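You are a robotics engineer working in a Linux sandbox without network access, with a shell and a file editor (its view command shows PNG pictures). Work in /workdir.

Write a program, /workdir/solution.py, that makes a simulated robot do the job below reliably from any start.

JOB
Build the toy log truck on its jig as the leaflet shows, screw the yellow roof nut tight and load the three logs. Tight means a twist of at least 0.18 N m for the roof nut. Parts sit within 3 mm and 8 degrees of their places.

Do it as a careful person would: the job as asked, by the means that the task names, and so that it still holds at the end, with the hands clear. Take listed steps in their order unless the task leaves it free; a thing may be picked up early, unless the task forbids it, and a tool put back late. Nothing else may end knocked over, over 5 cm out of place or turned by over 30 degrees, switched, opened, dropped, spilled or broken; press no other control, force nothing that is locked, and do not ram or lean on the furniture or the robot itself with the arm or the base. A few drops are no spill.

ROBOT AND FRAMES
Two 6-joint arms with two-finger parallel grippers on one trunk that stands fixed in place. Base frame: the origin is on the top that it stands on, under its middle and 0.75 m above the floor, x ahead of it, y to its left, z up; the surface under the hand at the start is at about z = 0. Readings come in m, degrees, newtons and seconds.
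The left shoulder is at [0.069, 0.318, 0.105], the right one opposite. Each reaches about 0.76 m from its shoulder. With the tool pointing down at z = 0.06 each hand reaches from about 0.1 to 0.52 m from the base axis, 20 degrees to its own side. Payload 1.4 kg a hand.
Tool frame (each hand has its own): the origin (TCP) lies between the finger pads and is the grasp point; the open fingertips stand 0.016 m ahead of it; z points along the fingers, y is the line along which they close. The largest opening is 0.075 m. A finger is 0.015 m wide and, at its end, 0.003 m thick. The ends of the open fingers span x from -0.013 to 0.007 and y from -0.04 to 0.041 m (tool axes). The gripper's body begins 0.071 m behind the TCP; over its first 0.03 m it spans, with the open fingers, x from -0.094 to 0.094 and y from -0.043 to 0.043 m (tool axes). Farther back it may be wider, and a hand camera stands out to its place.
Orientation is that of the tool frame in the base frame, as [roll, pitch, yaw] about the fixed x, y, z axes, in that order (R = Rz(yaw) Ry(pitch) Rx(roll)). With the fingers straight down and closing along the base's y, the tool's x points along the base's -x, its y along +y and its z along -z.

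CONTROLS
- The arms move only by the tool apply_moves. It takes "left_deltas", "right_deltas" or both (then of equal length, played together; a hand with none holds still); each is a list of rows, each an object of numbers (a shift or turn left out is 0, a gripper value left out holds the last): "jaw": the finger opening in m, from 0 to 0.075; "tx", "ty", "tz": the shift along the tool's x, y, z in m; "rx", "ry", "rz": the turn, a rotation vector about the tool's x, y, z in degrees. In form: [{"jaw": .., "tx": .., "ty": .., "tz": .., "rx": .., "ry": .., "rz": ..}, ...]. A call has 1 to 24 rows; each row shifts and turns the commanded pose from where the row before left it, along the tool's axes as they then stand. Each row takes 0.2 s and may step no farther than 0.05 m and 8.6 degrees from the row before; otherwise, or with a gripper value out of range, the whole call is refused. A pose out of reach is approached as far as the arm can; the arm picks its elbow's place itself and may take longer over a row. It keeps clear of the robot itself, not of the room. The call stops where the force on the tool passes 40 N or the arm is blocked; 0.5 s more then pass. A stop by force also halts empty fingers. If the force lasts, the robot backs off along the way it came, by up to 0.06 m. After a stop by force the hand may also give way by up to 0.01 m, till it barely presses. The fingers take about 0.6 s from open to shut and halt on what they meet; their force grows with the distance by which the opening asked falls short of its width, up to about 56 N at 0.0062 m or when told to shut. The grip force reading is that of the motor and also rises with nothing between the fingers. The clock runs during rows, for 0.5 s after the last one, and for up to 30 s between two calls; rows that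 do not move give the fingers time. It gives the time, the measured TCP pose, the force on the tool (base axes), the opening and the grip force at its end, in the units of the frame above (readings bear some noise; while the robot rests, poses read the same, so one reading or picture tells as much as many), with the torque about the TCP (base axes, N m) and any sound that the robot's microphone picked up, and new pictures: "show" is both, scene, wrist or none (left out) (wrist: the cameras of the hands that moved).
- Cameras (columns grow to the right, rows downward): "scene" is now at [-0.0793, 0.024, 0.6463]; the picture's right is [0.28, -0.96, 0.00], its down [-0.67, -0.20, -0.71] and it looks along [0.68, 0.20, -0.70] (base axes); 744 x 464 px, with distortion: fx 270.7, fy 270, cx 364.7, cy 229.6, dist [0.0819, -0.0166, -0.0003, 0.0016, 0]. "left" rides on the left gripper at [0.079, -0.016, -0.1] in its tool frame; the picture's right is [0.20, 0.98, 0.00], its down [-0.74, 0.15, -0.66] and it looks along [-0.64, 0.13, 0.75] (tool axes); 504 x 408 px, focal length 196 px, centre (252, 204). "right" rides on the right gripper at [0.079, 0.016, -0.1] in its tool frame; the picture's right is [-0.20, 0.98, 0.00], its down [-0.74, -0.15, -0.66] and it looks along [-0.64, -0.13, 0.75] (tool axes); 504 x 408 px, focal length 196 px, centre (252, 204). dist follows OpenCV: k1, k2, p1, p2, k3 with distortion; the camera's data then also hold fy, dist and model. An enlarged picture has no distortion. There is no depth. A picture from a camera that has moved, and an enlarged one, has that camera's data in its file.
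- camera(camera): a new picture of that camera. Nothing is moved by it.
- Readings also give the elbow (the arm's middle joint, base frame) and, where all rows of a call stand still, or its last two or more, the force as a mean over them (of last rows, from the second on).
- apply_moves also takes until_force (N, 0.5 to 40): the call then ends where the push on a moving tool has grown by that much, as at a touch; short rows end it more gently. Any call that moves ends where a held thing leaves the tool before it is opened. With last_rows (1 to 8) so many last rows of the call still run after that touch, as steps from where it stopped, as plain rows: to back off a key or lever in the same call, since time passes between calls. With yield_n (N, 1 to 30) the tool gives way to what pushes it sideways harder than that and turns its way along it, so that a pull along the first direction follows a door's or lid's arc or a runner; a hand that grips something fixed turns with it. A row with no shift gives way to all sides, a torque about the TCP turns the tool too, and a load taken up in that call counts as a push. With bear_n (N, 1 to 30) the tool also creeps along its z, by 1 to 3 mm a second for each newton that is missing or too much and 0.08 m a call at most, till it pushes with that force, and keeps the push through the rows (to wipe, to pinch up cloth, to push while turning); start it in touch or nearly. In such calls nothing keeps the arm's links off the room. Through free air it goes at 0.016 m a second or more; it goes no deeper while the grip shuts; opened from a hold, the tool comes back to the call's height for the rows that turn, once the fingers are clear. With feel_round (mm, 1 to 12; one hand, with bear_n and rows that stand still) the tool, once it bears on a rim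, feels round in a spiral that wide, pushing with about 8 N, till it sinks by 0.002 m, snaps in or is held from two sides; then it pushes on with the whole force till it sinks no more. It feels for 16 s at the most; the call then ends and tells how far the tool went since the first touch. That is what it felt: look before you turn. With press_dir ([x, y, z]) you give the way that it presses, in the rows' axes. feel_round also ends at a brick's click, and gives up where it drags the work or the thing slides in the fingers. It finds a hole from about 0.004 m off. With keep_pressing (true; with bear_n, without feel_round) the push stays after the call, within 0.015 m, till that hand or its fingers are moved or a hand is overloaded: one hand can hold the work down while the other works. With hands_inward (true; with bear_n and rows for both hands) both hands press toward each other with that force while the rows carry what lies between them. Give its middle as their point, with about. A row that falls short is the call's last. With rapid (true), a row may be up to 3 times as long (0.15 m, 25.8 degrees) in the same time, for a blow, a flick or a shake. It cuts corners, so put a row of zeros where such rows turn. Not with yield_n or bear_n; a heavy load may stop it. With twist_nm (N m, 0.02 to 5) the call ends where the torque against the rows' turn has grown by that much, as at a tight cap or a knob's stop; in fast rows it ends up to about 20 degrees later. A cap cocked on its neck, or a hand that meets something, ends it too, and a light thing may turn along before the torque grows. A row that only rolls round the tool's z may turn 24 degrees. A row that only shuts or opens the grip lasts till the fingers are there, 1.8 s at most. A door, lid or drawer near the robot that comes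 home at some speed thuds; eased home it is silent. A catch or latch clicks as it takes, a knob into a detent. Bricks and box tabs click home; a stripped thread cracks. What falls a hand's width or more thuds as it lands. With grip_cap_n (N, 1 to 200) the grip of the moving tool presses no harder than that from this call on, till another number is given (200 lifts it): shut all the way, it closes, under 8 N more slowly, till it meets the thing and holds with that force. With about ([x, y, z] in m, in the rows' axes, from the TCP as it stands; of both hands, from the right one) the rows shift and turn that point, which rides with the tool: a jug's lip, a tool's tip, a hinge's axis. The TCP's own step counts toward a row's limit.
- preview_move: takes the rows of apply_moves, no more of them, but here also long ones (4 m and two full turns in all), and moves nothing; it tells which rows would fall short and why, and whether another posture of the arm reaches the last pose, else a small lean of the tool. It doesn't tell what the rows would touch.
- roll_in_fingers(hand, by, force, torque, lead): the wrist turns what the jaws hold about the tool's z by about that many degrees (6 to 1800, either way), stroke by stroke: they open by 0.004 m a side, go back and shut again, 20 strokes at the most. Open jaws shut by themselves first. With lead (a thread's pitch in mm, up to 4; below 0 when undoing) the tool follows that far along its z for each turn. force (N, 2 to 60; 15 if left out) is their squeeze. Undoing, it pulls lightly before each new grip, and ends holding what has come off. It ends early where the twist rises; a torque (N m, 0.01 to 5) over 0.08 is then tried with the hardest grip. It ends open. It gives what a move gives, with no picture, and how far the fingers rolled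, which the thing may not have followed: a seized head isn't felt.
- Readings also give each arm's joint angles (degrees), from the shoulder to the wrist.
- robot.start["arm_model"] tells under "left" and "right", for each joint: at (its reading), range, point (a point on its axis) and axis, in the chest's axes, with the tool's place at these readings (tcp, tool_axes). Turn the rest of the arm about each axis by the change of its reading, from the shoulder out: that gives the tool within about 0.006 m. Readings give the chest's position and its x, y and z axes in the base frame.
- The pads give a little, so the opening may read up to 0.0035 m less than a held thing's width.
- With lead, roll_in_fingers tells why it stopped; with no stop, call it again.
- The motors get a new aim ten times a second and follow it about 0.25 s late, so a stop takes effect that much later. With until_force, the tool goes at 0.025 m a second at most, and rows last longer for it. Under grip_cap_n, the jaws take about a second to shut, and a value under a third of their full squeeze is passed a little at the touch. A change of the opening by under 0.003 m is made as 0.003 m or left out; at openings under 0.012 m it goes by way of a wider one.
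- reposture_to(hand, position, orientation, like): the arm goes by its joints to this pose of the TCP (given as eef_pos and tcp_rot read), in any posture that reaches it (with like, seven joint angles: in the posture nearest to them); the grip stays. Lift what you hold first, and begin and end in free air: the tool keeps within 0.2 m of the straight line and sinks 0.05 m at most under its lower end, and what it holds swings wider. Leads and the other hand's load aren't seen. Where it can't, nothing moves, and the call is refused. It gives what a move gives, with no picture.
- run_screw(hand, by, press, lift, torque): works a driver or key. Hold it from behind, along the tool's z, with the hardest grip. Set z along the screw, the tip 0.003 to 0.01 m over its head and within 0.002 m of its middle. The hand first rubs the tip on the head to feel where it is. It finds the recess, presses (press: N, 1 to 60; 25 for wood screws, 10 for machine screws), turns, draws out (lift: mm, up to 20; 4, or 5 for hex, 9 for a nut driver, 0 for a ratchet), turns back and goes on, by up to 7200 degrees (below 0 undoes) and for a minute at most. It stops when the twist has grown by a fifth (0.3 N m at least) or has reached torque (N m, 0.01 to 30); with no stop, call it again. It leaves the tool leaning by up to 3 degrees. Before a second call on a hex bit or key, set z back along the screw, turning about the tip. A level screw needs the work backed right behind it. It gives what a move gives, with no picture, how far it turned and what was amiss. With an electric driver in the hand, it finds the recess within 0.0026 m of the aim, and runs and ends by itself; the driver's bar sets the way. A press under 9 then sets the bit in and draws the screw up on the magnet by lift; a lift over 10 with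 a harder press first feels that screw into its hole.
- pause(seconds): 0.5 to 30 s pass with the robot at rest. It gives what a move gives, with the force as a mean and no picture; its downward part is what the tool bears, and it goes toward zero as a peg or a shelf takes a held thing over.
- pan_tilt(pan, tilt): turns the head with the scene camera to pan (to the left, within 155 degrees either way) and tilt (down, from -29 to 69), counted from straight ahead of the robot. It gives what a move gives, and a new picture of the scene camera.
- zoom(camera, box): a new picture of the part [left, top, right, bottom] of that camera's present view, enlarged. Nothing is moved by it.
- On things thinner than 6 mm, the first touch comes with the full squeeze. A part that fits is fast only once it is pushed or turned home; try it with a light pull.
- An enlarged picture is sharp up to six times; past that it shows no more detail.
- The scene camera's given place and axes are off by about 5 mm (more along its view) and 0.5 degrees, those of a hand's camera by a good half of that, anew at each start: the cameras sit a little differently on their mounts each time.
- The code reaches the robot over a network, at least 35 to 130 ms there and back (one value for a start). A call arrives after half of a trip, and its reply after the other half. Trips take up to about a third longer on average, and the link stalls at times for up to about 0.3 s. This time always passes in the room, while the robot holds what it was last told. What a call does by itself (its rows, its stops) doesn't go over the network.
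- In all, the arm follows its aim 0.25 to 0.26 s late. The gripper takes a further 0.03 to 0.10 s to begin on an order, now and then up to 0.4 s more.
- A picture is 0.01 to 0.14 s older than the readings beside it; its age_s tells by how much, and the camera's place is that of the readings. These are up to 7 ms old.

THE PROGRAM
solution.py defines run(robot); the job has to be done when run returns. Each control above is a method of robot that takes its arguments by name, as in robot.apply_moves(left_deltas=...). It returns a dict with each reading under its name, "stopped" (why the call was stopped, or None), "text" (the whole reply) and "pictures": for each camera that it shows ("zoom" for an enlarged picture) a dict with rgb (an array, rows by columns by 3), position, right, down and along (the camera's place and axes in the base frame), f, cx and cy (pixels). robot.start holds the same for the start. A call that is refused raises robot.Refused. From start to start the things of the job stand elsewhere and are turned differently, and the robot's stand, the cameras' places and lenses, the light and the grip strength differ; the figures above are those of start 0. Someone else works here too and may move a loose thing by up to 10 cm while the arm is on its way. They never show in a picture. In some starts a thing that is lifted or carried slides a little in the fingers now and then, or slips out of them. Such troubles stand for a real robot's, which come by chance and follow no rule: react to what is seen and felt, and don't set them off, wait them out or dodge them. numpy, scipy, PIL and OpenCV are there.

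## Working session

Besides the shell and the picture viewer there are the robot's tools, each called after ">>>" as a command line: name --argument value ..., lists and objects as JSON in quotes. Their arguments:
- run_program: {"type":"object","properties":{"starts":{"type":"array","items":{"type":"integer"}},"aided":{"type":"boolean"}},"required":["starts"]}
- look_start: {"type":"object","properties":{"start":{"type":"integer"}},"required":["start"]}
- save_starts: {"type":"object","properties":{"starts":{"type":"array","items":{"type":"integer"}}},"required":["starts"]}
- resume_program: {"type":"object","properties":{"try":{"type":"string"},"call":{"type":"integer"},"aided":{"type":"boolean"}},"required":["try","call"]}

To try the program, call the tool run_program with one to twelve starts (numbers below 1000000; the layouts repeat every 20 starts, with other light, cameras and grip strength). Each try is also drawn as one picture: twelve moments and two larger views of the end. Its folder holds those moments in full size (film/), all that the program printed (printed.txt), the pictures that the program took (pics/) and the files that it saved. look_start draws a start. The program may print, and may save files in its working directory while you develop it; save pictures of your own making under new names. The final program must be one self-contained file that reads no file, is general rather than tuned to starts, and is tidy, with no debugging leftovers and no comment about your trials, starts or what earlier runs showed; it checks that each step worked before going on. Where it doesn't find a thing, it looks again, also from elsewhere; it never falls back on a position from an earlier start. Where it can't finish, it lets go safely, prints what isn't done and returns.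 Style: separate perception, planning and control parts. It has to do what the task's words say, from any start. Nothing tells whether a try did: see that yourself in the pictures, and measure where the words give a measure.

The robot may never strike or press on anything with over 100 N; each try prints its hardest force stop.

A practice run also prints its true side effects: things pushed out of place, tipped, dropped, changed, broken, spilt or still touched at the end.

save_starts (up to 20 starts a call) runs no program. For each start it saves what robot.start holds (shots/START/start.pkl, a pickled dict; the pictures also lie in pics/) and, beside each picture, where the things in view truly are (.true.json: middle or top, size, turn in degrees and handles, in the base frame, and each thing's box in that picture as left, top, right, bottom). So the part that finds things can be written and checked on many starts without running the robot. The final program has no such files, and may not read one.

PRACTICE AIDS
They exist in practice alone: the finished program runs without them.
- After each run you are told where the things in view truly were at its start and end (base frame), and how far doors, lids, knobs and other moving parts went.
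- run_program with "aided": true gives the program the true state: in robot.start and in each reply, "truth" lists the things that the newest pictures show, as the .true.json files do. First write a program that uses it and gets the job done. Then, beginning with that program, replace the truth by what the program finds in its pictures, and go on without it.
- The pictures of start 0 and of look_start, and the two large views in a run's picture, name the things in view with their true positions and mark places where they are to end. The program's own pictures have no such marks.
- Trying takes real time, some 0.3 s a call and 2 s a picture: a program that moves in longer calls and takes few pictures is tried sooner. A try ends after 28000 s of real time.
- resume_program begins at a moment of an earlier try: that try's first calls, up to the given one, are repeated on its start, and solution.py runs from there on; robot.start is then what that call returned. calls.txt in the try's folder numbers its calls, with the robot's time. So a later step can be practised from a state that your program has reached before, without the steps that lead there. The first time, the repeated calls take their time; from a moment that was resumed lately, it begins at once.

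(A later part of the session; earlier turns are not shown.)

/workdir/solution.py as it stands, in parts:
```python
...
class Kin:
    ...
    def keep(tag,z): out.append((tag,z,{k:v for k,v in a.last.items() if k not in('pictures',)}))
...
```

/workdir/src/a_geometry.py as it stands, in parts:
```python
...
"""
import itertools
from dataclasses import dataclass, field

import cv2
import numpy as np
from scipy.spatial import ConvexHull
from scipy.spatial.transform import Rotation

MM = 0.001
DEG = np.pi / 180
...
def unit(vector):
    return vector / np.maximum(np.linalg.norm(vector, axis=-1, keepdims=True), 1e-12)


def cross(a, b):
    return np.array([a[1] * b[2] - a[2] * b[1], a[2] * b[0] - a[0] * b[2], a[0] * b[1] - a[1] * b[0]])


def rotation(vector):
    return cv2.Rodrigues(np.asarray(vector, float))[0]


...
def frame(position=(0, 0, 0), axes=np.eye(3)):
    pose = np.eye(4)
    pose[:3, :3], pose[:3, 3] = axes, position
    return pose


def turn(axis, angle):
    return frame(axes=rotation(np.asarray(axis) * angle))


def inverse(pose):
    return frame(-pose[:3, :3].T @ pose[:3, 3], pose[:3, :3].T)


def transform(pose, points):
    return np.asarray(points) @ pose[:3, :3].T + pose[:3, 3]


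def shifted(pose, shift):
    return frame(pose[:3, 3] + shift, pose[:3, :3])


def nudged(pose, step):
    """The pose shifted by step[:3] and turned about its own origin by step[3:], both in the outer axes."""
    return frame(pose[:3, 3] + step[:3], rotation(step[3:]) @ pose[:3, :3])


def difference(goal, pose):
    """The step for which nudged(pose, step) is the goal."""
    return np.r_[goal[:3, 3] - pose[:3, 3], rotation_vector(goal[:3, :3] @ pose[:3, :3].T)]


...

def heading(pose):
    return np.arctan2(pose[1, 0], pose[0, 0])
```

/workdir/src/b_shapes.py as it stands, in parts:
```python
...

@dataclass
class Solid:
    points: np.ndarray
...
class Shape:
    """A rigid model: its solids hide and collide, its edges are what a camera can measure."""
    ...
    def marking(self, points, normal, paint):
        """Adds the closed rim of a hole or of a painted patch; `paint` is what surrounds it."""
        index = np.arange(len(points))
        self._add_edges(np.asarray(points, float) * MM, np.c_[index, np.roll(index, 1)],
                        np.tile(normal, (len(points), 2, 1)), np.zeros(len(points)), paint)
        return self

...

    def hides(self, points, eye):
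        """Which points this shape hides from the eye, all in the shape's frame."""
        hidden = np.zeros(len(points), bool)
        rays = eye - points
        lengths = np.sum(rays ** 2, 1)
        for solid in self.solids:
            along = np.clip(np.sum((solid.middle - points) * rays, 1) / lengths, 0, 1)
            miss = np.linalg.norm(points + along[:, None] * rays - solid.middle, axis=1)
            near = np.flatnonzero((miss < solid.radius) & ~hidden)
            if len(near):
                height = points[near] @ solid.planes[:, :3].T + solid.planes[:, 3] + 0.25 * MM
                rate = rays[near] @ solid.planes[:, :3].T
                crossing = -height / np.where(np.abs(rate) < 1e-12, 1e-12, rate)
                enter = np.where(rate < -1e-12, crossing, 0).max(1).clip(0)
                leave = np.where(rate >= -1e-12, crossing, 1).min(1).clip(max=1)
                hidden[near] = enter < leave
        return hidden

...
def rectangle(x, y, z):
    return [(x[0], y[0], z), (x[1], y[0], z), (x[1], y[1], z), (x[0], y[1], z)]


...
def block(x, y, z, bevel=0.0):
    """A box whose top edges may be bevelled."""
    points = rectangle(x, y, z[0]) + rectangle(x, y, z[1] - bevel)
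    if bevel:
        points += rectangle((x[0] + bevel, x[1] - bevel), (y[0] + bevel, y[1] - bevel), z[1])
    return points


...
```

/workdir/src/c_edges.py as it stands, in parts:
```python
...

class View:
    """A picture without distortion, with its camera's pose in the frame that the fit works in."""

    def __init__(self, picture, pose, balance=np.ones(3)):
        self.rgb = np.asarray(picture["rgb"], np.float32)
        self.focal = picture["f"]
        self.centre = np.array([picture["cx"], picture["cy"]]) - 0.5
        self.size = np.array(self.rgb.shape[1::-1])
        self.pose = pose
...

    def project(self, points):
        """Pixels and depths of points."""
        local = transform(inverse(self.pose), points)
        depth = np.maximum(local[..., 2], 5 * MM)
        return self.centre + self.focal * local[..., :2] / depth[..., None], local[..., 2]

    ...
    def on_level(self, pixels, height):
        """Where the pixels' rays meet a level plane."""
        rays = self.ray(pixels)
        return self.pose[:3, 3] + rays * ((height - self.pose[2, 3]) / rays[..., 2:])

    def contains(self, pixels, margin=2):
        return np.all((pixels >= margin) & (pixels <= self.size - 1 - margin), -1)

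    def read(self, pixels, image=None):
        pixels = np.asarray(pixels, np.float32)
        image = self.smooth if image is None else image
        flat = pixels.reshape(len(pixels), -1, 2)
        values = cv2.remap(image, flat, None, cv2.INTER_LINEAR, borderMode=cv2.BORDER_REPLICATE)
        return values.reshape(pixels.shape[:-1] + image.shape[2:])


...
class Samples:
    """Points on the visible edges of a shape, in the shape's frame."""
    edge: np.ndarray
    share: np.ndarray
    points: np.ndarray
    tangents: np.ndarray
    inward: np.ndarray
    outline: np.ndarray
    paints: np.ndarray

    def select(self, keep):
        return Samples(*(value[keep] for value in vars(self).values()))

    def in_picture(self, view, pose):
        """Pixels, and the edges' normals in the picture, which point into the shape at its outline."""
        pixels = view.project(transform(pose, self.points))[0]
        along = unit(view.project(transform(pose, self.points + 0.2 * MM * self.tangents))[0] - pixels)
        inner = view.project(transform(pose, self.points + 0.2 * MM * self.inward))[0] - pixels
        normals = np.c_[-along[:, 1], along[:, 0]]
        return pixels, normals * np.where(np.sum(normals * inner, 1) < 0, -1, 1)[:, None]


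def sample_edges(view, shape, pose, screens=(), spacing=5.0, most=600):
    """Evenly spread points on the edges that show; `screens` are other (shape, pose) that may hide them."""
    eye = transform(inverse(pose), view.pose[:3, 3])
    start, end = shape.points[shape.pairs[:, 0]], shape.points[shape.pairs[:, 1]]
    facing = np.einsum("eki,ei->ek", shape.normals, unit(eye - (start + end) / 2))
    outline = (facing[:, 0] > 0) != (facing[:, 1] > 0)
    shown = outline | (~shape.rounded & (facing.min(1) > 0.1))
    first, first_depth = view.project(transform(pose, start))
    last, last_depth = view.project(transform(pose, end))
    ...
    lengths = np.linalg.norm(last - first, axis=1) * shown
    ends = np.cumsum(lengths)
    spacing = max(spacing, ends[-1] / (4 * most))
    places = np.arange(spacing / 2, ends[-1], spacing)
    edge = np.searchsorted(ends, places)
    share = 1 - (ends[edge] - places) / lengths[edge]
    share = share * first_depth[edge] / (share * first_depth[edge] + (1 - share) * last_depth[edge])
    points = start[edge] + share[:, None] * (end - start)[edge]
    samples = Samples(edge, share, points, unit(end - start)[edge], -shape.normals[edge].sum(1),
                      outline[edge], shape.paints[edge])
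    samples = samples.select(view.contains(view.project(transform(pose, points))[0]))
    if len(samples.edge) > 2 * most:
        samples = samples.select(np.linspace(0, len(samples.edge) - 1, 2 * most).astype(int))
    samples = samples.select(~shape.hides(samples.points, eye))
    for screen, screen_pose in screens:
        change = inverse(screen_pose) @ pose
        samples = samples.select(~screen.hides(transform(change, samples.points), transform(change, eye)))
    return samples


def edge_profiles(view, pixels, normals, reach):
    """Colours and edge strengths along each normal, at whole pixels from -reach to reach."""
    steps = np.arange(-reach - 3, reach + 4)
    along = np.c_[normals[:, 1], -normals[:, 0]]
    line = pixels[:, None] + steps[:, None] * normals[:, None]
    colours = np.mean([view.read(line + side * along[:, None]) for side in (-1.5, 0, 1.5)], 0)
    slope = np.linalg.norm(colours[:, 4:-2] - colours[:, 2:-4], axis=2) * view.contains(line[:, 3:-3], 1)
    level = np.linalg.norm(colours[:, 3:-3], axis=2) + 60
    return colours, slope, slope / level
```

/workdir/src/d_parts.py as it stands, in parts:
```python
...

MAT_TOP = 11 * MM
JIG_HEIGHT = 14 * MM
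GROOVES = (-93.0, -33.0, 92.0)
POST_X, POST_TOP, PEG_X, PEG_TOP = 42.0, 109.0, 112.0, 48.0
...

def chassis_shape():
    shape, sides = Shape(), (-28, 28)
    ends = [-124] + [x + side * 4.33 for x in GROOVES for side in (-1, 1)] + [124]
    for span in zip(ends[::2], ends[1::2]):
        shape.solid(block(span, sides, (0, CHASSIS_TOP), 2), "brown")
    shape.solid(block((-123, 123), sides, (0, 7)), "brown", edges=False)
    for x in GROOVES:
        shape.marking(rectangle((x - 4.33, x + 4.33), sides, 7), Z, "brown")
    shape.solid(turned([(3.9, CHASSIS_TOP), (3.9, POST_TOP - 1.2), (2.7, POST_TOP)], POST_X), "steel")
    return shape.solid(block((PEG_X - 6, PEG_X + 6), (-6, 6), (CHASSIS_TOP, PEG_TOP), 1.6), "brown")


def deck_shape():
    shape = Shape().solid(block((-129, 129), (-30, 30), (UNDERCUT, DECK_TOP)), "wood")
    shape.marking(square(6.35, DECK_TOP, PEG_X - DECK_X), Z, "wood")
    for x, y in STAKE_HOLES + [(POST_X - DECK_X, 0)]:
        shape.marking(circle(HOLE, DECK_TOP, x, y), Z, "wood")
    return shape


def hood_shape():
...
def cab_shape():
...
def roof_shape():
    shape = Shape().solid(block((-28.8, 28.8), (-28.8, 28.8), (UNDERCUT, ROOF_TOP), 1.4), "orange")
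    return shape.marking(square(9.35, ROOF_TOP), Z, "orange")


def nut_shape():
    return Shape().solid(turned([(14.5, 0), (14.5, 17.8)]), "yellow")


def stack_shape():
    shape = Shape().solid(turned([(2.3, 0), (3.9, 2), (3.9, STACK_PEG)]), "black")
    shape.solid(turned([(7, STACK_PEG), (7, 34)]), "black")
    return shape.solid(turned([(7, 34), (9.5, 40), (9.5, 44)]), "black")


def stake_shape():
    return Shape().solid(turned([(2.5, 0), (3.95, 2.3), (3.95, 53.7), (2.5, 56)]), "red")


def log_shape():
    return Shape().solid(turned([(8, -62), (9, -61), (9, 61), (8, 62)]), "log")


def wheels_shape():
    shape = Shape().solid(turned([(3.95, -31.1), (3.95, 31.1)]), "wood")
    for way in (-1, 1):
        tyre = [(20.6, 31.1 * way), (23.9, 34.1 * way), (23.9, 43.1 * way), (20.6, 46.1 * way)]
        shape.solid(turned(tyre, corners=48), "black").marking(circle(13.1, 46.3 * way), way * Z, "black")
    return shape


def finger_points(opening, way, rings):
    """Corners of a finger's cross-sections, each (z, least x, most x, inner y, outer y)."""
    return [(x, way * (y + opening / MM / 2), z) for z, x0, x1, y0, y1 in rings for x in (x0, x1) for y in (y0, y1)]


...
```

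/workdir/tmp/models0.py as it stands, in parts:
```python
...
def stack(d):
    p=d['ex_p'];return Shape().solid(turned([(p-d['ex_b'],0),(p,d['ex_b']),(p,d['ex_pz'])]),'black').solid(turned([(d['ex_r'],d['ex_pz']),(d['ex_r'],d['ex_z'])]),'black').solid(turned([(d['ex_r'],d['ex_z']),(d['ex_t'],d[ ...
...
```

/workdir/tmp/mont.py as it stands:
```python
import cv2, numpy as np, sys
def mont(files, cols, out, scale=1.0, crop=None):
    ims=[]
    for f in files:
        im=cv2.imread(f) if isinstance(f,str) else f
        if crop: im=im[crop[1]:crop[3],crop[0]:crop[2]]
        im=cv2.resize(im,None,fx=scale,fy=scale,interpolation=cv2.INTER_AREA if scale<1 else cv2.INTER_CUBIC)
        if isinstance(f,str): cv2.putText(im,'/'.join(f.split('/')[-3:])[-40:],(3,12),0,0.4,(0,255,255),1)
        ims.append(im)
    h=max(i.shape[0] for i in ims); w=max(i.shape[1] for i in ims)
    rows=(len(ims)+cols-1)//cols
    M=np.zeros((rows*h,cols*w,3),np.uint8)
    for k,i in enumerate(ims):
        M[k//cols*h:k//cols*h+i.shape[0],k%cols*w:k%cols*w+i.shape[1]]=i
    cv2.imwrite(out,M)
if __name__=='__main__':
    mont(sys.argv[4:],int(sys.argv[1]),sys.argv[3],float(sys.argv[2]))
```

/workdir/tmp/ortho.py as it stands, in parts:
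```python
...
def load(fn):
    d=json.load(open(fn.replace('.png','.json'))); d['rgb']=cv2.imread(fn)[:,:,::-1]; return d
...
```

View /workdir/tmp/m.png

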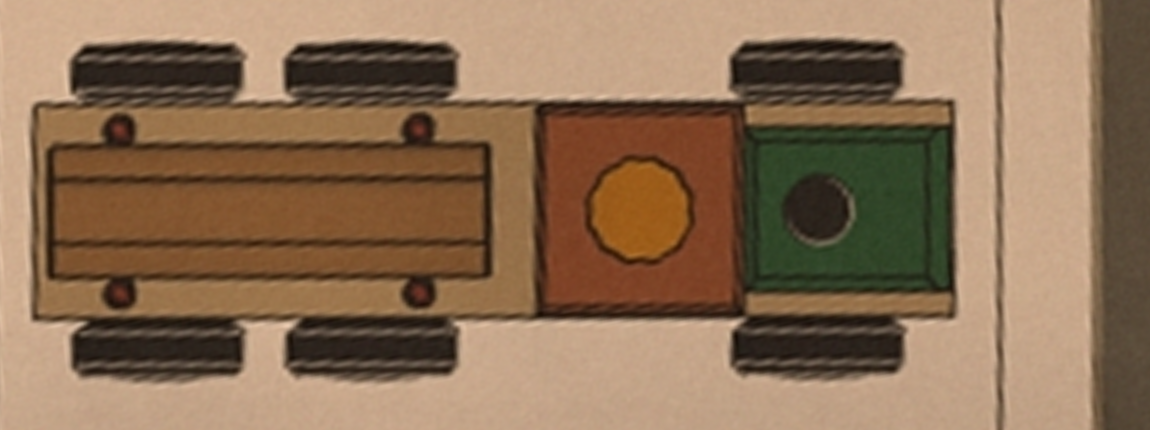

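```bash
cd /workdir
python - <<'E'
import re
p='/workdir/src/a_geometry.py'; s=open(p).read()
s=s.replace('''import itertools
from dataclasses import dataclass, field

import cv2
import numpy as np
''','''import itertools
from dataclasses import dataclass, field
from functools import cached_property, lru_cache

import cv2
import numpy as np
from numpy.lib.stride_tricks import sliding_window_view
''')
s=s.replace('''def rotation(vector):''','''def skew(v):
    return np.array([[0, -v[2], v[1]], [v[2], 0, -v[0]], [-v[1], v[0], 0]])


def rotation(vector):''',1)
s=s.replace('''def heading(pose):''','''def carry(lever):
    """Turns a step about one point into the same step about the point that lies `lever` farther."""
    matrix = np.eye(6)
    matrix[:3, 3:] = -skew(lever)
    return matrix


def spread(millimetres, degrees):
    """The covariance of a step with these standard deviations, each one number or three."""
    return np.diag(np.r_[np.broadcast_to(millimetres, 3) * MM, np.broadcast_to(degrees, 3) * DEG] ** 2)


def heading(pose):''')
open(p,'w').write(s)

p='/workdir/src/b_shapes.py'; s=open(p).read()
s=s.replace('''@dataclass
class Solid:''','''# Each paint's range in log brightness, log red over green and log green over blue, with the mat at MAT_COLOUR.
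MAT_COLOUR = np.array([100.0, 118.0, 130.0])
PAINTS = {
    "mat": ((4.5, 5.0), (-0.17, -0.13), (-0.11, -0.07)),
    "wood": ((4.2, 6.0), (-0.04, 0.08), (0.01, 0.17)),
    "log": ((4.1, 5.4), (0.09, 0.21), (0.19, 0.37)),
    "brown": ((3.4, 4.7), (0.08, 0.24), (0.04, 0.22)),
    "orange": ((3.6, 5.2), (0.22, 0.45), (0.09, 0.34)),
    "red": ((3.5, 5.0), (0.45, 0.95), (0.10, 0.45)),
    "yellow": ((3.8, 5.5), (0.13, 0.36), (0.50, 1.40)),
    "green": ((3.2, 5.2), (-0.80, -0.25), (0.04, 0.34)),
    "black": ((2.0, 4.3), (-0.07, 0.04), (-0.07, 0.05)),
    "steel": ((3.6, 6.0), (-0.07, 0.08), (-0.07, 0.08)),
    "white": ((4.9, 6.0), (-0.06, 0.04), (-0.05, 0.08)),
}


@dataclass
class Solid:''')
s=s.replace('''    def hides(self, points, eye):''','''    @cached_property
    def middle(self):
        return (self.points.min(0) + self.points.max(0)) / 2

    @cached_property
    def radius(self):
        return np.linalg.norm(self.points - self.middle, axis=1).max()

    @cached_property
    def probes(self):
        """Points some 3 mm apart on all edges, for testing contact with other shapes."""
        start, end = self.points[self.pairs[:, 0]], self.points[self.pairs[:, 1]]
        counts = np.ceil(np.linalg.norm(end - start, axis=1) / (3 * MM)).astype(int) + 1
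        points = np.vstack([np.linspace(a, b, count) for a, b, count in zip(start, end, counts)])
        outermost = np.argsort(-np.linalg.norm(points - self.middle, axis=1))
        cells = np.round(points[outermost] / (2.5 * MM))
        return points[outermost[np.unique(cells, axis=0, return_index=True)[1]]]

    def hides(self, points, eye):''')
s=s.replace('''        lengths = np.sum(rays ** 2, 1)
        for solid in self.solids:
            along = np.clip(np.sum((solid.middle - points) * rays, 1) / lengths, 0, 1)
            miss = np.linalg.norm(points + along[:, None] * rays - solid.middle, axis=1)
            near = np.flatnonzero((miss < solid.radius) & ~hidden)
''','''        lengths = np.sum(rays ** 2, 1)

        def pass_near(body):
            along = np.clip(np.sum((body.middle - points) * rays, 1) / lengths, 0, 1)
            return np.linalg.norm(points + along[:, None] * rays - body.middle, axis=1) < body.radius

        for solid in self.solids if pass_near(self).any() else ():
            near = np.flatnonzero(pass_near(solid) & ~hidden)
''')
open(p,'w').write(s)

p='/workdir/src/c_edges.py'; s=open(p).read()
i=s.index('class View:'); j=s.index('    def project(self')
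s=s[:i]+'''def tones(colours):
    logs = np.log(colours + 10)
    return np.stack([logs.mean(-1), logs[..., 0] - logs[..., 1], logs[..., 1] - logs[..., 2]], -1)


def likeness(shades, ranges):
    """How well tones agree with the ranges of paints, from 0 to 1."""
    excess = np.maximum(np.maximum(ranges[..., 0] - shades, shades - ranges[..., 1]), 0)
    return np.exp(-0.5 * np.sum((excess / np.float32([0.15, 0.04, 0.05])) ** 2, -1))


PAINT_RANGES = np.float32(list(PAINTS.values()))


class View:
    """A picture without distortion, in balanced colours, with its camera's pose."""

    def __init__(self, rgb, focal, centre, pose):
        self.rgb, self.focal, self.centre, self.pose = rgb, focal, centre, pose
        self.size = np.array(rgb.shape[1::-1])
        self.smooth = cv2.GaussianBlur(rgb, (0, 0), 0.7)
        self._paint_maps = {}

    @classmethod
    def of(cls, picture, pose):
        return cls(np.float32(picture["rgb"]), picture["f"], np.array([picture["cx"], picture["cy"]]) - 0.5, pose)

    def balanced(self, mat_colour):
        return View(self.rgb * np.float32(MAT_COLOUR / mat_colour), self.focal, self.centre, self.pose)

    def reduced(self, factor):
        if factor < 1.2:
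            return self
        rgb = cv2.resize(self.rgb, None, fx=1 / factor, fy=1 / factor, interpolation=cv2.INTER_AREA)
        return View(rgb, self.focal / factor, (self.centre + 0.5) / factor - 0.5, self.pose)

    @cached_property
    def tones(self):
        return tones(self.smooth)

    def paint_map(self, paint):
        if paint not in self._paint_maps:
            self._paint_maps[paint] = likeness(self.tones, PAINT_RANGES[paint])
        return self._paint_maps[paint]

    @cached_property
    def edge_maps(self):
        """How much each pixel lies on an edge, for eight directions of the edge's normal."""
        dx, dy = (cv2.Sobel(self.smooth, cv2.CV_32F, *order) / 4 for order in ((1, 0), (0, 1)))
        level = (np.linalg.norm(self.smooth, axis=2) + 60) ** 2
        xx, yy, xy = (np.einsum("vuc,vuc->vu", a, b) / level for a, b in ((dx, dx), (dy, dy), (dx, dy)))
        maps = []
        for angle in np.arange(8) * np.pi / 8:
            c, s = np.float32([np.cos(angle), np.sin(angle)])
            energy = np.maximum((c * c - 2 * s * s) * xx + (s * s - 2 * c * c) * yy + 6 * c * s * xy, 0)
            maps.append(cv2.GaussianBlur(energy / (energy + np.float32(0.01)), (0, 0), 1.0))
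        return np.array(maps)

    def scale(self, point):
        """Pixels to a metre at a point."""
        return self.focal / max(self.project(point)[1], 0.03)

    def pixel_rates(self, points, directions, origin):
        """How the points' pixels move along the directions, for a step of the points about an origin."""
        local = transform(inverse(self.pose), points)
        depth = local[:, 2:]
        rates = np.c_[directions, -np.sum(directions * local[:, :2], 1) / depth[:, 0]] * self.focal / depth
        rates = rates @ self.pose[:3, :3].T
        return np.c_[rates, np.cross(points - origin, rates)]

'''+s[j:]
s=s.replace('''    def read(self, pixels, image=None):
        pixels = np.asarray(pixels, np.float32)
        image = self.smooth if image is None else image
        flat = pixels.reshape(len(pixels), -1, 2)
        values = cv2.remap(image, flat, None, cv2.INTER_LINEAR, borderMode=cv2.BORDER_REPLICATE)
        return values.reshape(pixels.shape[:-1] + image.shape[2:])
''','''    def read(self, pixels):
        flat = np.float32(pixels).reshape(len(pixels), -1, 2)
        values = cv2.remap(self.smooth, flat, None, cv2.INTER_LINEAR, borderMode=cv2.BORDER_REPLICATE)
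        return values.reshape(pixels.shape[:-1] + (3,))
''')
i=s.index('def edge_profiles')
s=s[:i].rstrip('\n')+'\n'
s=s.replace('''    edge: np.ndarray
    share: np.ndarray
    points''','''    points''').replace('Samples(edge, share, points, unit(end - start)[edge], -shape.normals[edge].sum(1),\n                      outline[edge], shape.paints[edge])','Samples(points, unit(end - start)[edge], -shape.normals[edge].sum(1), outline[edge], shape.paints[edge])').replace('len(samples.edge)','len(samples)')
s=s.replace('''    def select(self, keep):''','''    def __len__(self):
        return len(self.points)

    def select(self, keep):''')
s=s.replace('spacing=5.0, most=600','spacing=4.0, most=200').replace('''    if len(samples) > 2 * most:
        samples = samples.select(np.linspace(0, len(samples) - 1, 2 * most).astype(int))''','''    if len(samples) > 2 * most:
        samples = samples.select(np.linspace(0, len(samples) - 1, 2 * most).astype(int))''')
s+='''

def match_edges(view, samples, pixels, normals, slack):
    """For each sample, the offset along its normal to the likeliest edge, and that edge's quality from 0 to 1."""
    reach = int(np.ceil(2.5 * slack.max())) + 1
    line = pixels[:, None] + np.arange(-reach - 3, reach + 4)[:, None] * normals[:, None]
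    along = np.c_[normals[:, 1], -normals[:, 0]][:, None]
    colours = sum(view.read(line + side * along) for side in (-1.5, 0, 1.5)) / 3
    slope = np.linalg.norm(colours[:, 3:-1] - colours[:, 1:-3], axis=2) * view.contains(line[:, 2:-2], 1)
    before, here, after = slope[:, :-2], slope[:, 1:-1], slope[:, 2:]
    peak = (here >= before) & (here > after)
    offsets = np.arange(-reach, reach + 1) + peak * (before - after) / 2 / np.minimum(before - 2 * here + after, -1e-6)
    energy = (here / (np.linalg.norm(colours[:, 3:-3], axis=2) + 60)) ** 2
    painted = likeness(tones(colours), PAINT_RANGES[samples.paints][:, None])
    inside, outside = np.maximum(painted[:, 5:-1], painted[:, 6:]), np.maximum(painted[:, 1:-5], painted[:, :-6])
    painted = np.where(samples.outline[:, None], inside, np.maximum(inside, outside))
    quality = peak * energy / (energy + 0.002) * (0.1 + 0.9 * painted) * np.exp(-0.5 * (offsets / slack[:, None]) ** 2)
    best = np.arange(len(pixels)), quality.argmax(1)
    return offsets[best], quality[best]


@dataclass
class Fit:
    """A pose with its covariance; support is the share of the `count` edge samples that the picture confirms."""
    pose: np.ndarray
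    spread: np.ndarray
    support: float = 0.0
    count: int = 0


def model_error(view, points, origin):
    """What no number of samples removes: the covariance of a pose due to small flaws of the model."""
    middle = points.mean(0)
    extent = max(np.sqrt(np.mean(np.sum((points - middle) ** 2, 1))), 3 * MM)
    flaw = np.hypot(0.12 * MM, 0.2 / view.scale(middle))
    sight = middle - view.pose[:3, 3]
    error = np.diag([flaw ** 2] * 3 + [(flaw / extent) ** 2] * 3)
    error[:3, :3] += np.outer(sight, sight) * (1.5 * flaw / extent) ** 2
    return carry(origin - middle) @ error @ carry(origin - middle).T


def refine(view, shape, prior, start, screens):
    """Draws a shape from `start` onto the picture's edges, weighing them against the prior fit."""
    pose, known, covariance = start, np.linalg.inv(prior.spread), prior.spread
    for stage, most_slack in enumerate((3.5, 2.5, 1.6, 1.0, 0.5)):
        if stage in (0, 2):
            samples = sample_edges(view, shape, pose, screens)
        if len(samples) < 10:
            return Fit(prior.pose, prior.spread)
        points = transform(pose, samples.points)
        pixels, normals = samples.in_picture(view, pose)
        rates = view.pixel_rates(points, normals, pose[:3, 3])
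        doubt = np.sqrt(np.einsum("ni,ij,nj->n", rates, prior.spread, rates))
        least = np.hypot(0.9, 0.2 * MM * view.scale(points.mean(0)))
        offsets, quality = match_edges(view, samples, pixels, normals, np.hypot(least, np.minimum(doubt, most_slack)))
        weighted = rates.T * quality ** 2 / least ** 2
        discount = np.linalg.inv(np.eye(6) + weighted @ rates @ model_error(view, points, pose[:3, 3]))
        covariance = np.linalg.inv(known + discount @ weighted @ rates)
        pose = nudged(pose, covariance @ (discount @ weighted @ offsets + known @ difference(prior.pose, pose)))
    return Fit(pose, (covariance + covariance.T) / 2, float(quality.mean()), len(samples))


def windows(image, corners, width):
    """Square cuts of the last two axes, from these (leading indices..., row, column); zero beyond the picture."""
    padded = np.pad(image, [(0, 0)] * (image.ndim - 2) + [(width // 2 + 4,) * 2] * 2)
    return sliding_window_view(padded, (width, width), axis=(-2, -1))[(*corners[:-2], corners[-2] + 4, corners[-1] + 4)]


def slide(view, shape, pose, covariance, reach, screens=()):
    """Slides the shape's drawing over the picture by up to `reach` pixels: the best (score, pose)."""
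    samples = sample_edges(view, shape, pose, screens, most=60)
    if len(samples) < 10:
        return 0.0, pose
    pixels, normals = samples.in_picture(view, pose)
    direction = np.round(np.arctan2(normals[:, 1], normals[:, 0]) * 8 / np.pi).astype(int) % 8
    spots, inner = np.round(pixels).astype(int), np.round(pixels + 2.5 * normals).astype(int)
    votes = windows(view.edge_maps, (direction, spots[:, 1], spots[:, 0]), 2 * reach + 1)
    for paint in np.unique(samples.paints):
        own = (samples.paints == paint) & samples.outline
        votes[own] *= 0.1 + 0.9 * windows(view.paint_map(paint), (inner[own, 1], inner[own, 0]), 2 * reach + 1)
    scores = (votes * np.where(samples.outline, 1, 0.5)[:, None, None]).sum(0) / (len(samples) + 5)
    anchor = samples.points.mean(0)
    goal = view.project(transform(pose, anchor))[0] + np.unravel_index(scores.argmax(), scores.shape)[::-1] - reach
    for _ in range(3):
        point = transform(pose, anchor)
        rates = view.pixel_rates(np.array([point, point]), np.eye(2), pose[:3, 3])
        miss = np.linalg.solve(rates @ covariance @ rates.T + 0.25 * np.eye(2), goal - view.project(point)[0])
        pose = nudged(pose, covariance @ rates.T @ miss)
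    return float(scores.max()), pose


def best_fit(view, shape, prior, starts, screens):
    fits = [refine(view, shape, prior, start, screens) for start in starts]
    return max(fits, key=lambda fit: fit.support * fit.count / (fit.count + 10) - 0.004 * surprise(fit, prior))


def surprise(fit, prior):
    step = difference(fit.pose, prior.pose)
    return step @ np.linalg.solve(prior.spread, step)


def align(view, shape, prior, screens):
    """The shape's pose in a view, searched as widely as the prior's covariance asks."""
    samples = sample_edges(view, shape, prior.pose, screens, most=60)
    if len(samples) < 10:
        return Fit(prior.pose, prior.spread)
    points = transform(prior.pose, samples.points)
    rates = np.array([view.pixel_rates(points, np.tile(way, (len(points), 1)), prior.pose[:3, 3]) for way in np.eye(2)])
    common = rates.mean(1)
    shift, warp = (np.sqrt(np.mean(np.einsum("...i,ij,...j->...", part, prior.spread, part)))
                   for part in (common, rates - common[:, None]))
    starts = [prior.pose]
    if max(shift, warp) > 2:
        factor = np.clip(max(warp / 3, shift / 12), 1, 4)
        coarse = view.reduced(factor)
        gain = prior.spread @ common.T @ np.linalg.inv(common @ prior.spread @ common.T)
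        steps = np.random.default_rng(0).multivariate_normal(np.zeros(6), 1.5 * prior.spread, int(min(warp * 6, 40)))
        guesses = [prior.pose] + [nudged(prior.pose, step - gain @ common @ step) for step in steps]
        reach = int(min(3 * shift / factor, 40)) + 2
        found = [slide(coarse, shape, guess, prior.spread, reach, screens) for guess in guesses]
        starts += [pose for _, pose in sorted(found, key=lambda item: -item[0])[:3]]
        if coarse is not view:
            starts = [refine(coarse, shape, prior, start, screens).pose for start in starts]
    return best_fit(view, shape, prior, starts, screens)
'''
open(p,'w').write(s)
E
```

```text
(no output)
```

```bash
cd /workdir && python - <<'E'
p='/workdir/src/c_edges.py'; s=open(p).read()
s=s.replace('''PAINT_RANGES = np.float32(list(PAINTS.values()))
''','''PAINT_RANGES = np.float32(list(PAINTS.values()))
MAP_BORDER = 50
''')
s=s.replace('''            self._paint_maps[paint] = likeness(self.tones, PAINT_RANGES[paint])''','''            self._paint_maps[paint] = np.pad(likeness(self.tones, PAINT_RANGES[paint]), MAP_BORDER)''')
s=s.replace('''            maps.append(cv2.GaussianBlur(energy / (energy + np.float32(0.01)), (0, 0), 1.0))''','''            maps.append(np.pad(cv2.GaussianBlur(energy / (energy + np.float32(0.01)), (0, 0), 1.0), MAP_BORDER))''')
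i=s.index('def windows('); j=s.index('def slide(')
s=s[:i]+s[j:]
s=s.replace('''    spots, inner = np.round(pixels).astype(int), np.round(pixels + 2.5 * normals).astype(int)
    votes = windows(view.edge_maps, (direction, spots[:, 1], spots[:, 0]), 2 * reach + 1)
    for paint in np.unique(samples.paints):
        own = (samples.paints == paint) & samples.outline
        votes[own] *= 0.1 + 0.9 * windows(view.paint_map(paint), (inner[own, 1], inner[own, 0]), 2 * reach + 1)
''','''    reach = int(min(reach, MAP_BORDER - 4))
    window = (2 * reach + 1,) * 2
    spots, inner = (np.round(pixels + depth * normals).astype(int) + MAP_BORDER - reach for depth in (0, 2.5))
    votes = sliding_window_view(view.edge_maps, window, (1, 2))[direction, spots[:, 1], spots[:, 0]]
    for paint in np.unique(samples.paints):
        own = (samples.paints == paint) & samples.outline
        votes[own] *= 0.1 + 0.9 * sliding_window_view(view.paint_map(paint), window)[inner[own, 1], inner[own, 0]]
''')
s=s.replace('''        reach = int(min(3 * shift / factor, 40)) + 2
        found = [slide(coarse, shape, guess, prior.spread, reach, screens) for guess in guesses]''','''        found = [slide(coarse, shape, guess, prior.spread, 3 * shift / factor + 2, screens) for guess in guesses]''')
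s=s.replace('''    def read(self, pixels):''','''    def silhouette(self, solids, pose):
        """The mask of the pixels that the solids cover."""
        mask = np.zeros(self.size[::-1], np.uint8)
        for solid in solids:
            cv2.fillConvexPoly(mask, cv2.convexHull(np.int32(self.project(transform(pose, solid.points))[0])), 1)
        return mask

    def read(self, pixels):''')
open(p,'w').write(s)

p='/workdir/src/d_parts.py'; s=open(p).read()
s=s.replace('''MAT_TOP = 11 * MM
JIG_HEIGHT = 14 * MM
''','''MAT_SIZE, MAT_TOP, JIG_HEIGHT, RACK_TOP = (350.0, 920.0), 11.0, 14.0, 12.0
''')
s=s.replace('''def chassis_shape():''','''def mat_shape():
    x, y = np.outer(MAT_SIZE, (-0.5, 0.5))
    return Shape().solid(block(x, y, (0, MAT_TOP)), "mat", edges=False).marking(rectangle(x, y, MAT_TOP), Z, "mat")


def leaflet_shape():
    sheet = [(x, y, z) for x, z in ((0, 0), (151, 262), (190, 0)) for y in (-210, 210)]
    return Shape().solid(sheet, "white", edges=False).marking([sheet[i] for i in (0, 1, 3, 2)], (-0.87, 0, 0.5), "white")


def rack_shape():
    return Shape().solid(block((-125, 125), (-11, 11), (0, RACK_TOP)), "pine")


def jig_shape():
    """The blocks round the chassis, in the chassis's frame."""
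    shape, heights = Shape(), (-JIG_HEIGHT, 11)
    for way in (-1, 1):
        shape.solid(block((7, 52), (30 * way, 38 * way), heights), "pine")
        shape.solid(block((126 * way, 134 * way), (-21, 21), heights), "pine")
    return shape


def chassis_shape():''')
s=s.replace('''def finger_points(''','''@dataclass(eq=False)
class Rest:
    """A way to lie on a level surface; it looks the same again after a turn by `period` degrees."""
    axes: np.ndarray
    height: float
    period: float = 360

    def pose(self, x, y, level, yaw):
        return frame((x, y, level + self.height * MM), rotation(Z * yaw) @ self.axes)


@dataclass(eq=False)
class Grip:
    """Where the pads can close: a point in millimetres, the direction of closing, and the width there."""
    point: tuple
    closing: np.ndarray
    width: float
    cost: float = 0.0


@dataclass(eq=False)
class Kind:
    """A sort of thing. It is spotted by its main paint, which covers the solids `spotted`."""
    name: str
    shape: Shape
    paint: str
    rests: list
    count: int = 1
    symmetries: list = field(default_factory=lambda: [np.eye(4)])
    grips: list = field(default_factory=list)
    spotted: slice = field(default_factory=lambda: slice(None))


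def spins(count, flip_height=None):
    """Turns about z, and if asked the same again end over end."""
    turns = [turn(Z, 2 * np.pi * step / count) for step in range(count)]
    if flip_height is not None:
        turns += [spin @ frame((0, 0, 2 * flip_height * MM), FLIPPED) for spin in turns]
    return turns


UPRIGHT, FLIPPED = np.eye(3), rotation(X * np.pi)
ON_SIDE = {way: rotation(axis * np.pi / 2) for way, axis in {"+y": -X, "-y": X, "+x": Y, "-x": -Y}.items()}

MAT = Kind("mat", mat_shape(), "mat", [Rest(UPRIGHT, 0, 180)])
LEAFLET = Kind("leaflet", leaflet_shape(), "white", [Rest(UPRIGHT, -MAT_TOP)])
RACK = Kind("stake rack", rack_shape(), "pine", [Rest(UPRIGHT, 0, 180)], symmetries=spins(2))
CHASSIS = Kind("chassis", chassis_shape(), "brown", [Rest(UPRIGHT, JIG_HEIGHT)], spotted=slice(4))
JIG = Kind("jig", jig_shape(), "pine", [])
WHEELS = Kind("wheel set", wheels_shape(), "black", [Rest(ON_SIDE["+x"], 24), Rest(UPRIGHT, 46, 0)], 3, spins(36, 0),
              spotted=slice(1, 2))
DECK = Kind("deck", deck_shape(), "wood", [Rest(UPRIGHT, 0)])
HOOD = Kind("hood", hood_shape(), "green", [Rest(UPRIGHT, 0), Rest(ON_SIDE["+y"], 23), Rest(ON_SIDE["-y"], 23),
                                            Rest(ON_SIDE["+x"], 29), Rest(ON_SIDE["-x"], 29)])
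CAB = Kind("cab", cab_shape(), "green", [Rest(UPRIGHT, 0, 90), Rest(ON_SIDE["+x"], 27)], 1, spins(4), spotted=slice(1))
ROOF = Kind("roof", roof_shape(), "orange", [Rest(UPRIGHT, 0, 90)], 1, spins(4))
NUT = Kind("roof nut", nut_shape(), "yellow", [Rest(UPRIGHT, 0, 0), Rest(ON_SIDE["+x"], 14.5)], 1, spins(36))
STACK = Kind("exhaust stack", stack_shape(), "black",
             [Rest(UPRIGHT, 0, 0), Rest(rotation(Y * 83 * DEG), 4), Rest(FLIPPED, 44, 0)], 1, spins(36))
STAKE = Kind("stake", stake_shape(), "red", [Rest(UPRIGHT, 0, 0), Rest(ON_SIDE["+x"], 4, 180)], 4, spins(36, 28))
LOG = Kind("log", log_shape(), "log", [Rest(ON_SIDE["+x"], 9, 180)], 3, spins(36, 0))


def finger_points(''')
open(p,'w').write(s)
p='/workdir/src/b_shapes.py'; s=open(p).read()
s=s.replace('''    "log":''','''    "pine": ((4.2, 5.7), (0.03, 0.13), (0.12, 0.26)),
    "log":''')
open(p,'w').write(s)
E
cat > src/e_detect.py <<'E'


# ======================================================================================================
# Perception: finding things whose place is not known
# ======================================================================================================

RESTING = spread((15, 15, 0.3), (0.2, 0.2, 10))


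def find_mat(view):
    """The mat's pose and colour: the rectangle of its size that is bluest against the table round it."""
    cell, best = 4 * MM, (-np.inf,)
    grid = (np.mgrid[0:420, 0:420].transpose(1, 2, 0) - 210) * cell
    size = np.round(np.array(MAT_SIZE[::-1]) * MM / cell).astype(int)
    shades = tones(view.smooth)
    blueness = np.clip(np.median(shades[..., 1:].sum(2)) - shades[..., 1:].sum(2), -0.15, 0.45)
    for yaw in np.arange(-90, 90, 1.5) * DEG:
        plan = frame((0.35, 0.15, 0), rotation(Z * yaw))
        points = transform(plan, np.dstack([grid, np.full(grid.shape[:2], MAT_TOP * MM)]))
        pixels, depths = view.project(points)
        seen = np.float32(view.contains(pixels) & (depths > 0))
        blue = cv2.remap(blueness, np.float32(pixels), None, cv2.INTER_LINEAR) * seen
        (inner, inner_count), (whole, whole_count) = (
            [cv2.boxFilter(image, -1, size + extra, normalize=False) for image in (blue, seen)] for extra in (0, 10))
        score = inner / size.prod() - (whole - inner + 0.3 * 500) / (whole_count - inner_count + 500)
        if score.max() > best[0]:
            middle = points[np.unravel_index(score.argmax(), score.shape)]
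            best = score.max(), frame(middle * (1, 1, 0), plan[:3, :3])
    return (best[1], mat_colour(view, best[1], ())) if best[0] > 0.08 else None


def mat_colour(view, mat_pose, screens):
    """The bare mat's colour in a view, if enough of it shows."""
    points = view.on_level((np.mgrid[0:16, 0:12].reshape(2, -1).T + 0.5) / (16, 12) * view.size, MAT_TOP * MM)
    local = transform(inverse(mat_pose), points)
    points = points[np.all(np.abs(local[:, :2]) < np.array(MAT_SIZE) * MM / 2 - 0.015, 1) & (view.project(points)[1] > 0)]
    for shape, pose in screens:
        points = points[~shape.hides(transform(inverse(pose), points), transform(inverse(pose), view.pose[:3, 3]))]
    if len(points) < 12:
        return None
    colours = view.read(view.project(points)[0])
    return np.median(colours[colours[:, 2] / colours[:, 0] >= np.median(colours[:, 2] / colours[:, 0])], 0)


def paint_blobs(view, paint, zone):
    """(middle, half size, area) of each patch of a paint within a mask."""
    likely = view.paint_map(list(PAINTS).index(paint))[MAP_BORDER:-MAP_BORDER, MAP_BORDER:-MAP_BORDER]
    mask = cv2.morphologyEx(np.uint8(likely > 0.6) & zone, cv2.MORPH_OPEN, np.ones((3, 3), np.uint8))
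    stats = cv2.connectedComponentsWithStats(mask)[2][1:]
    return [(row[:2] + row[2:4] / 2, row[2:4].max() / 2, row[4]) for row in stats]


def detect(view, kind, rest, level, zone, screens):
    """Fits of a kind, lying in one way on a level, to the patches of its paint."""
    painted = np.vstack([solid.points for solid in kind.shape.solids[kind.spotted]])
    anchor = (painted.min(0) + painted.max(0)) / 2
    fits = []
    for middle, half_size, area in paint_blobs(view, kind.paint, zone):
        place = view.on_level(middle, transform(rest.pose(0, 0, level, 0), anchor)[2])
        if view.project(place)[1] < 0.05:
            continue
        poses = [rest.pose(0, 0, level, yaw * DEG) for yaw in np.arange(0, max(rest.period, 1), 6)]
        poses = [shifted(pose, place - transform(pose, anchor)) for pose in poses]
        areas = [cv2.contourArea(cv2.convexHull(np.float32(view.project(transform(pose, painted))[0]))) for pose in poses]
        if not 0.3 * min(areas) < area < 4.5 * max(areas):
            continue
        factor = max(kind.shape.radius * view.scale(place) / 45, 1)
        coarse = view.reduced(factor)
        found = [slide(coarse, kind.shape, pose, RESTING, 0.7 * half_size / factor + 5) for pose in poses]
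        found.sort(key=lambda item: -item[0])
        for score, pose in found[:5]:
            if score > max(0.15, 0.75 * found[0][0]):
                prior = Fit(pose, RESTING)
                fits.append(refine(view, kind.shape, prior, refine(coarse, kind.shape, prior, pose, screens).pose, screens))
    return fits
E
cat > tmp/lib.py <<'E'
import sys,pickle,json,glob,time
sys.path.insert(0,'/workdir/tmp')
for _f in sorted(glob.glob('/workdir/src/*.py')): exec(compile(open(_f).read(),_f,'exec'))
from mont import mont
np.set_printoptions(precision=4, suppress=True, linewidth=200)
def campose(z): return frame(z['position'],Rotation.from_matrix(np.array([z['right'],z['down'],z['along']]).T).as_matrix())
def P(x,y,z,yaw): return frame([x,y,z],rotation(Z*yaw*DEG))
def draw(view,items,scale=1,screens=True,gamma=0.75):
    im=cv2.resize((255*(view.rgb[:,:,::-1].clip(0,255)/255)**gamma).astype('u1'),None,fx=scale,fy=scale,interpolation=cv2.INTER_CUBIC)
    for k,(s,p) in enumerate(items):
        if not len(s.pairs): continue
        sm=sample_edges(view,s,p,[it for j,it in enumerate(items) if j!=k] if screens else (),spacing=3/scale,most=3000)
        px=view.project(transform(p,sm.points))[0]
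        for u,v in (px+.5)*scale: im[int(v),int(u)]=(255,0,255)
    return im
E
cat > tmp/t14.py <<'E'
exec(open('tmp/lib.py').read())
for s in map(int,sys.argv[1:]):
    o=pickle.load(open(f'runs/007_start{s}/views.pkl','rb'))
    t=time.time(); v=View.of(o[4][1],campose(o[4][1])); mp,col=find_mat(v); print(s,'mat',mp[:3,3],heading(mp)/DEG,col,time.time()-t)
    ims=[]
    for i in (5,6,8,9,10,11):
        v=View.of(o[i][1],campose(o[i][1])); c=mat_colour(v,mp,()); v=v.balanced(c); items=[]
        zone=np.ones(v.size[::-1],'u1'); zm=v.silhouette([Solid(np.array(block((-185,185),(-470,470),(0,60)))*MM,None,None)],mp)
        for k in (CHASSIS,LEAFLET,RACK,WHEELS,DECK,HOOD,CAB,ROOF,NUT,STACK,STAKE,LOG):
            t=time.time(); fits=detect(v,k,k.rests[0],MAT_TOP*MM,zm if k in(DECK,RACK,LOG) else zone,())
            fits.sort(key=lambda f:-f.support); keep=[]
            for f in fits:
                if f.support>.25 and all(np.linalg.norm(f.pose[:3,3]-g.pose[:3,3])>.01 or abs(np.cos((heading(f.pose)-heading(g.pose))/2))<.9 for g in keep): keep.append(f)
            if keep: print(i,k.name,f'{time.time()-t:.1f}s',' | '.join(f'{f.support:.2f} n{f.count} {f.pose[0,3]*1e3:.0f},{f.pose[1,3]*1e3:.0f} {heading(f.pose)/DEG:.0f}' for f in keep[:6]))
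            items+=[(k.shape,f.pose) for f in keep if f.support>.45]
        ims.append(draw(v,items,1,False))
    mont(ims,2,'tmp/m.png')
E
python tmp/t14.py 3
```

```text
3 mat [0.358 0.334 0.   ] 0.0 [142.854  155.1952 152.1704] 1.2901670932769775
5 stake rack 0.4s 0.92 n112 356,81 -0 | 0.28 n269 337,-32 91 | 0.25 n312 265,-94 87
5 roof nut 0.1s 0.50 n48 159,71 -3
5 stake 0.0s 0.99 n15 409,81 0 | 0.68 n31 357,81 0 | 0.59 n31 255,82 -1 | 0.57 n31 306,82 0
5 log 0.4s 0.74 n104 339,-32 -99 | 0.70 n112 268,-31 -49 | 0.58 n99 408,-31 -94 | 0.46 n93 283,79 -180 | 0.44 n100 339,18 135 | 0.44 n100 339,18 -172
6 chassis 0.3s 0.66 n349 346,334 -90 | 0.50 n346 346,335 90
6 stake rack 0.4s 0.95 n131 350,81 -0 | 0.29 n214 342,381 90 | 0.26 n226 339,327 93
6 wheel set 1.0s 0.64 n198 266,533 -3 | 0.43 n157 267,619 26 | 0.42 n158 267,619 -174
6 deck 0.4s 0.31 n142 550,204 90 | 0.26 n140 547,210 -92
6 hood 0.2s 0.65 n49 423,462 77 | 0.64 n51 428,455 -13 | 0.63 n47 479,380 12 | 0.36 n60 476,373 101
6 cab 0.0s 0.90 n50 427,459 77
6 roof nut 0.0s 0.69 n30 160,71 -1
6 exhaust stack 0.0s 0.75 n46 461,209 -3 | 0.35 n50 231,606 6 | 0.32 n49 229,519 -1
6 stake 0.0s 0.79 n24 408,81 0 | 0.69 n34 306,82 0 | 0.67 n35 249,81 -0 | 0.67 n34 357,82 0
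6 log 0.3s 0.48 n97 321,270 -88 | 0.46 n104 283,79 -180 | 0.35 n108 182,269 88 | 0.32 n91 321,346 39
8 stake rack 0.4s 0.92 n151 352,81 -0 | 0.27 n290 337,-32 91 | 0.25 n257 269,-32 86
8 wheel set 0.3s 0.35 n32 480,-350 -97
8 roof nut 0.0s 0.48 n51 159,71 4
8 exhaust stack 0.0s 0.70 n46 462,209 -1
8 stake 0.0s 0.69 n33 399,81 0 | 0.66 n33 357,81 0 | 0.62 n33 299,81 0 | 0.57 n33 255,82 -1
8 log 0.4s 0.74 n112 339,-31 -99 | 0.72 n120 268,-31 -71 | 0.60 n106 408,-31 -91 | 0.43 n107 339,19 106 | 0.31 n57 309,206 114 | 0.30 n51 310,210 173
9 chassis 0.3s 0.64 n349 346,334 -90 | 0.48 n351 346,335 90
9 stake rack 0.3s 0.74 n102 414,81 180 | 0.69 n107 408,81 -0 | 0.25 n78 353,64 8
9 wheel set 0.7s 0.48 n47 266,531 -178 | 0.34 n63 267,531 -7
9 deck 0.4s 0.48 n274 560,506 -91 | 0.39 n267 558,506 88 | 0.36 n204 382,571 90 | 0.35 n200 382,574 -90
9 hood 0.3s 0.53 n138 480,380 12 | 0.38 n131 427,455 -13 | 0.37 n125 457,479 76 | 0.37 n129 423,461 77
9 cab 0.1s 0.84 n263 427,459 77
9 roof 0.1s 0.28 n231 358,280 -0 | 0.26 n231 358,280 90
9 exhaust stack 0.0s 0.73 n64 462,209 0
9 stake 0.0s 0.73 n31 349,81 0 | 0.65 n45 399,81 -0
9 log 0.3s 0.52 n83 411,83 -178 | 0.40 n129 322,270 88 | 0.27 n121 319,347 -101 | 0.27 n77 310,209 44
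10 stake rack 0.2s 0.27 n268 533,662 90
10 wheel set 0.3s 0.54 n128 267,532 -178 | 0.40 n262 267,619 169 | 0.39 n263 267,619 3
10 deck 0.4s 0.65 n400 382,636 -90 | 0.53 n400 382,636 90 | 0.49 n400 382,647 90
10 hood 0.2s 0.37 n158 457,479 77 | 0.34 n163 424,461 76 | 0.33 n166 428,454 -13
10 cab 0.1s 0.81 n332 427,459 77
10 roof 0.1s 0.64 n179 479,739 -0 | 0.64 n179 479,739 90
11 stake rack 0.2s 0.36 n137 707,236 89
11 wheel set 0.7s 0.62 n34 266,532 -180 | 0.59 n100 267,618 -177 | 0.34 n140 267,705 -178 | 0.32 n73 277,761 -39
11 deck 0.3s 0.80 n249 382,635 -90 | 0.67 n248 382,635 90 | 0.51 n248 560,490 89 | 0.50 n248 559,490 -91
11 hood 0.3s 0.60 n108 480,380 12 | 0.43 n95 423,461 76 | 0.43 n97 427,455 -13 | 0.41 n97 457,479 76 | 0.34 n69 967,579 61
11 cab 0.1s 0.87 n200 427,459 77
11 roof 0.1s 0.77 n110 479,738 90 | 0.77 n110 479,738 0
11 exhaust stack 0.0s 0.29 n53 302,624 1
```

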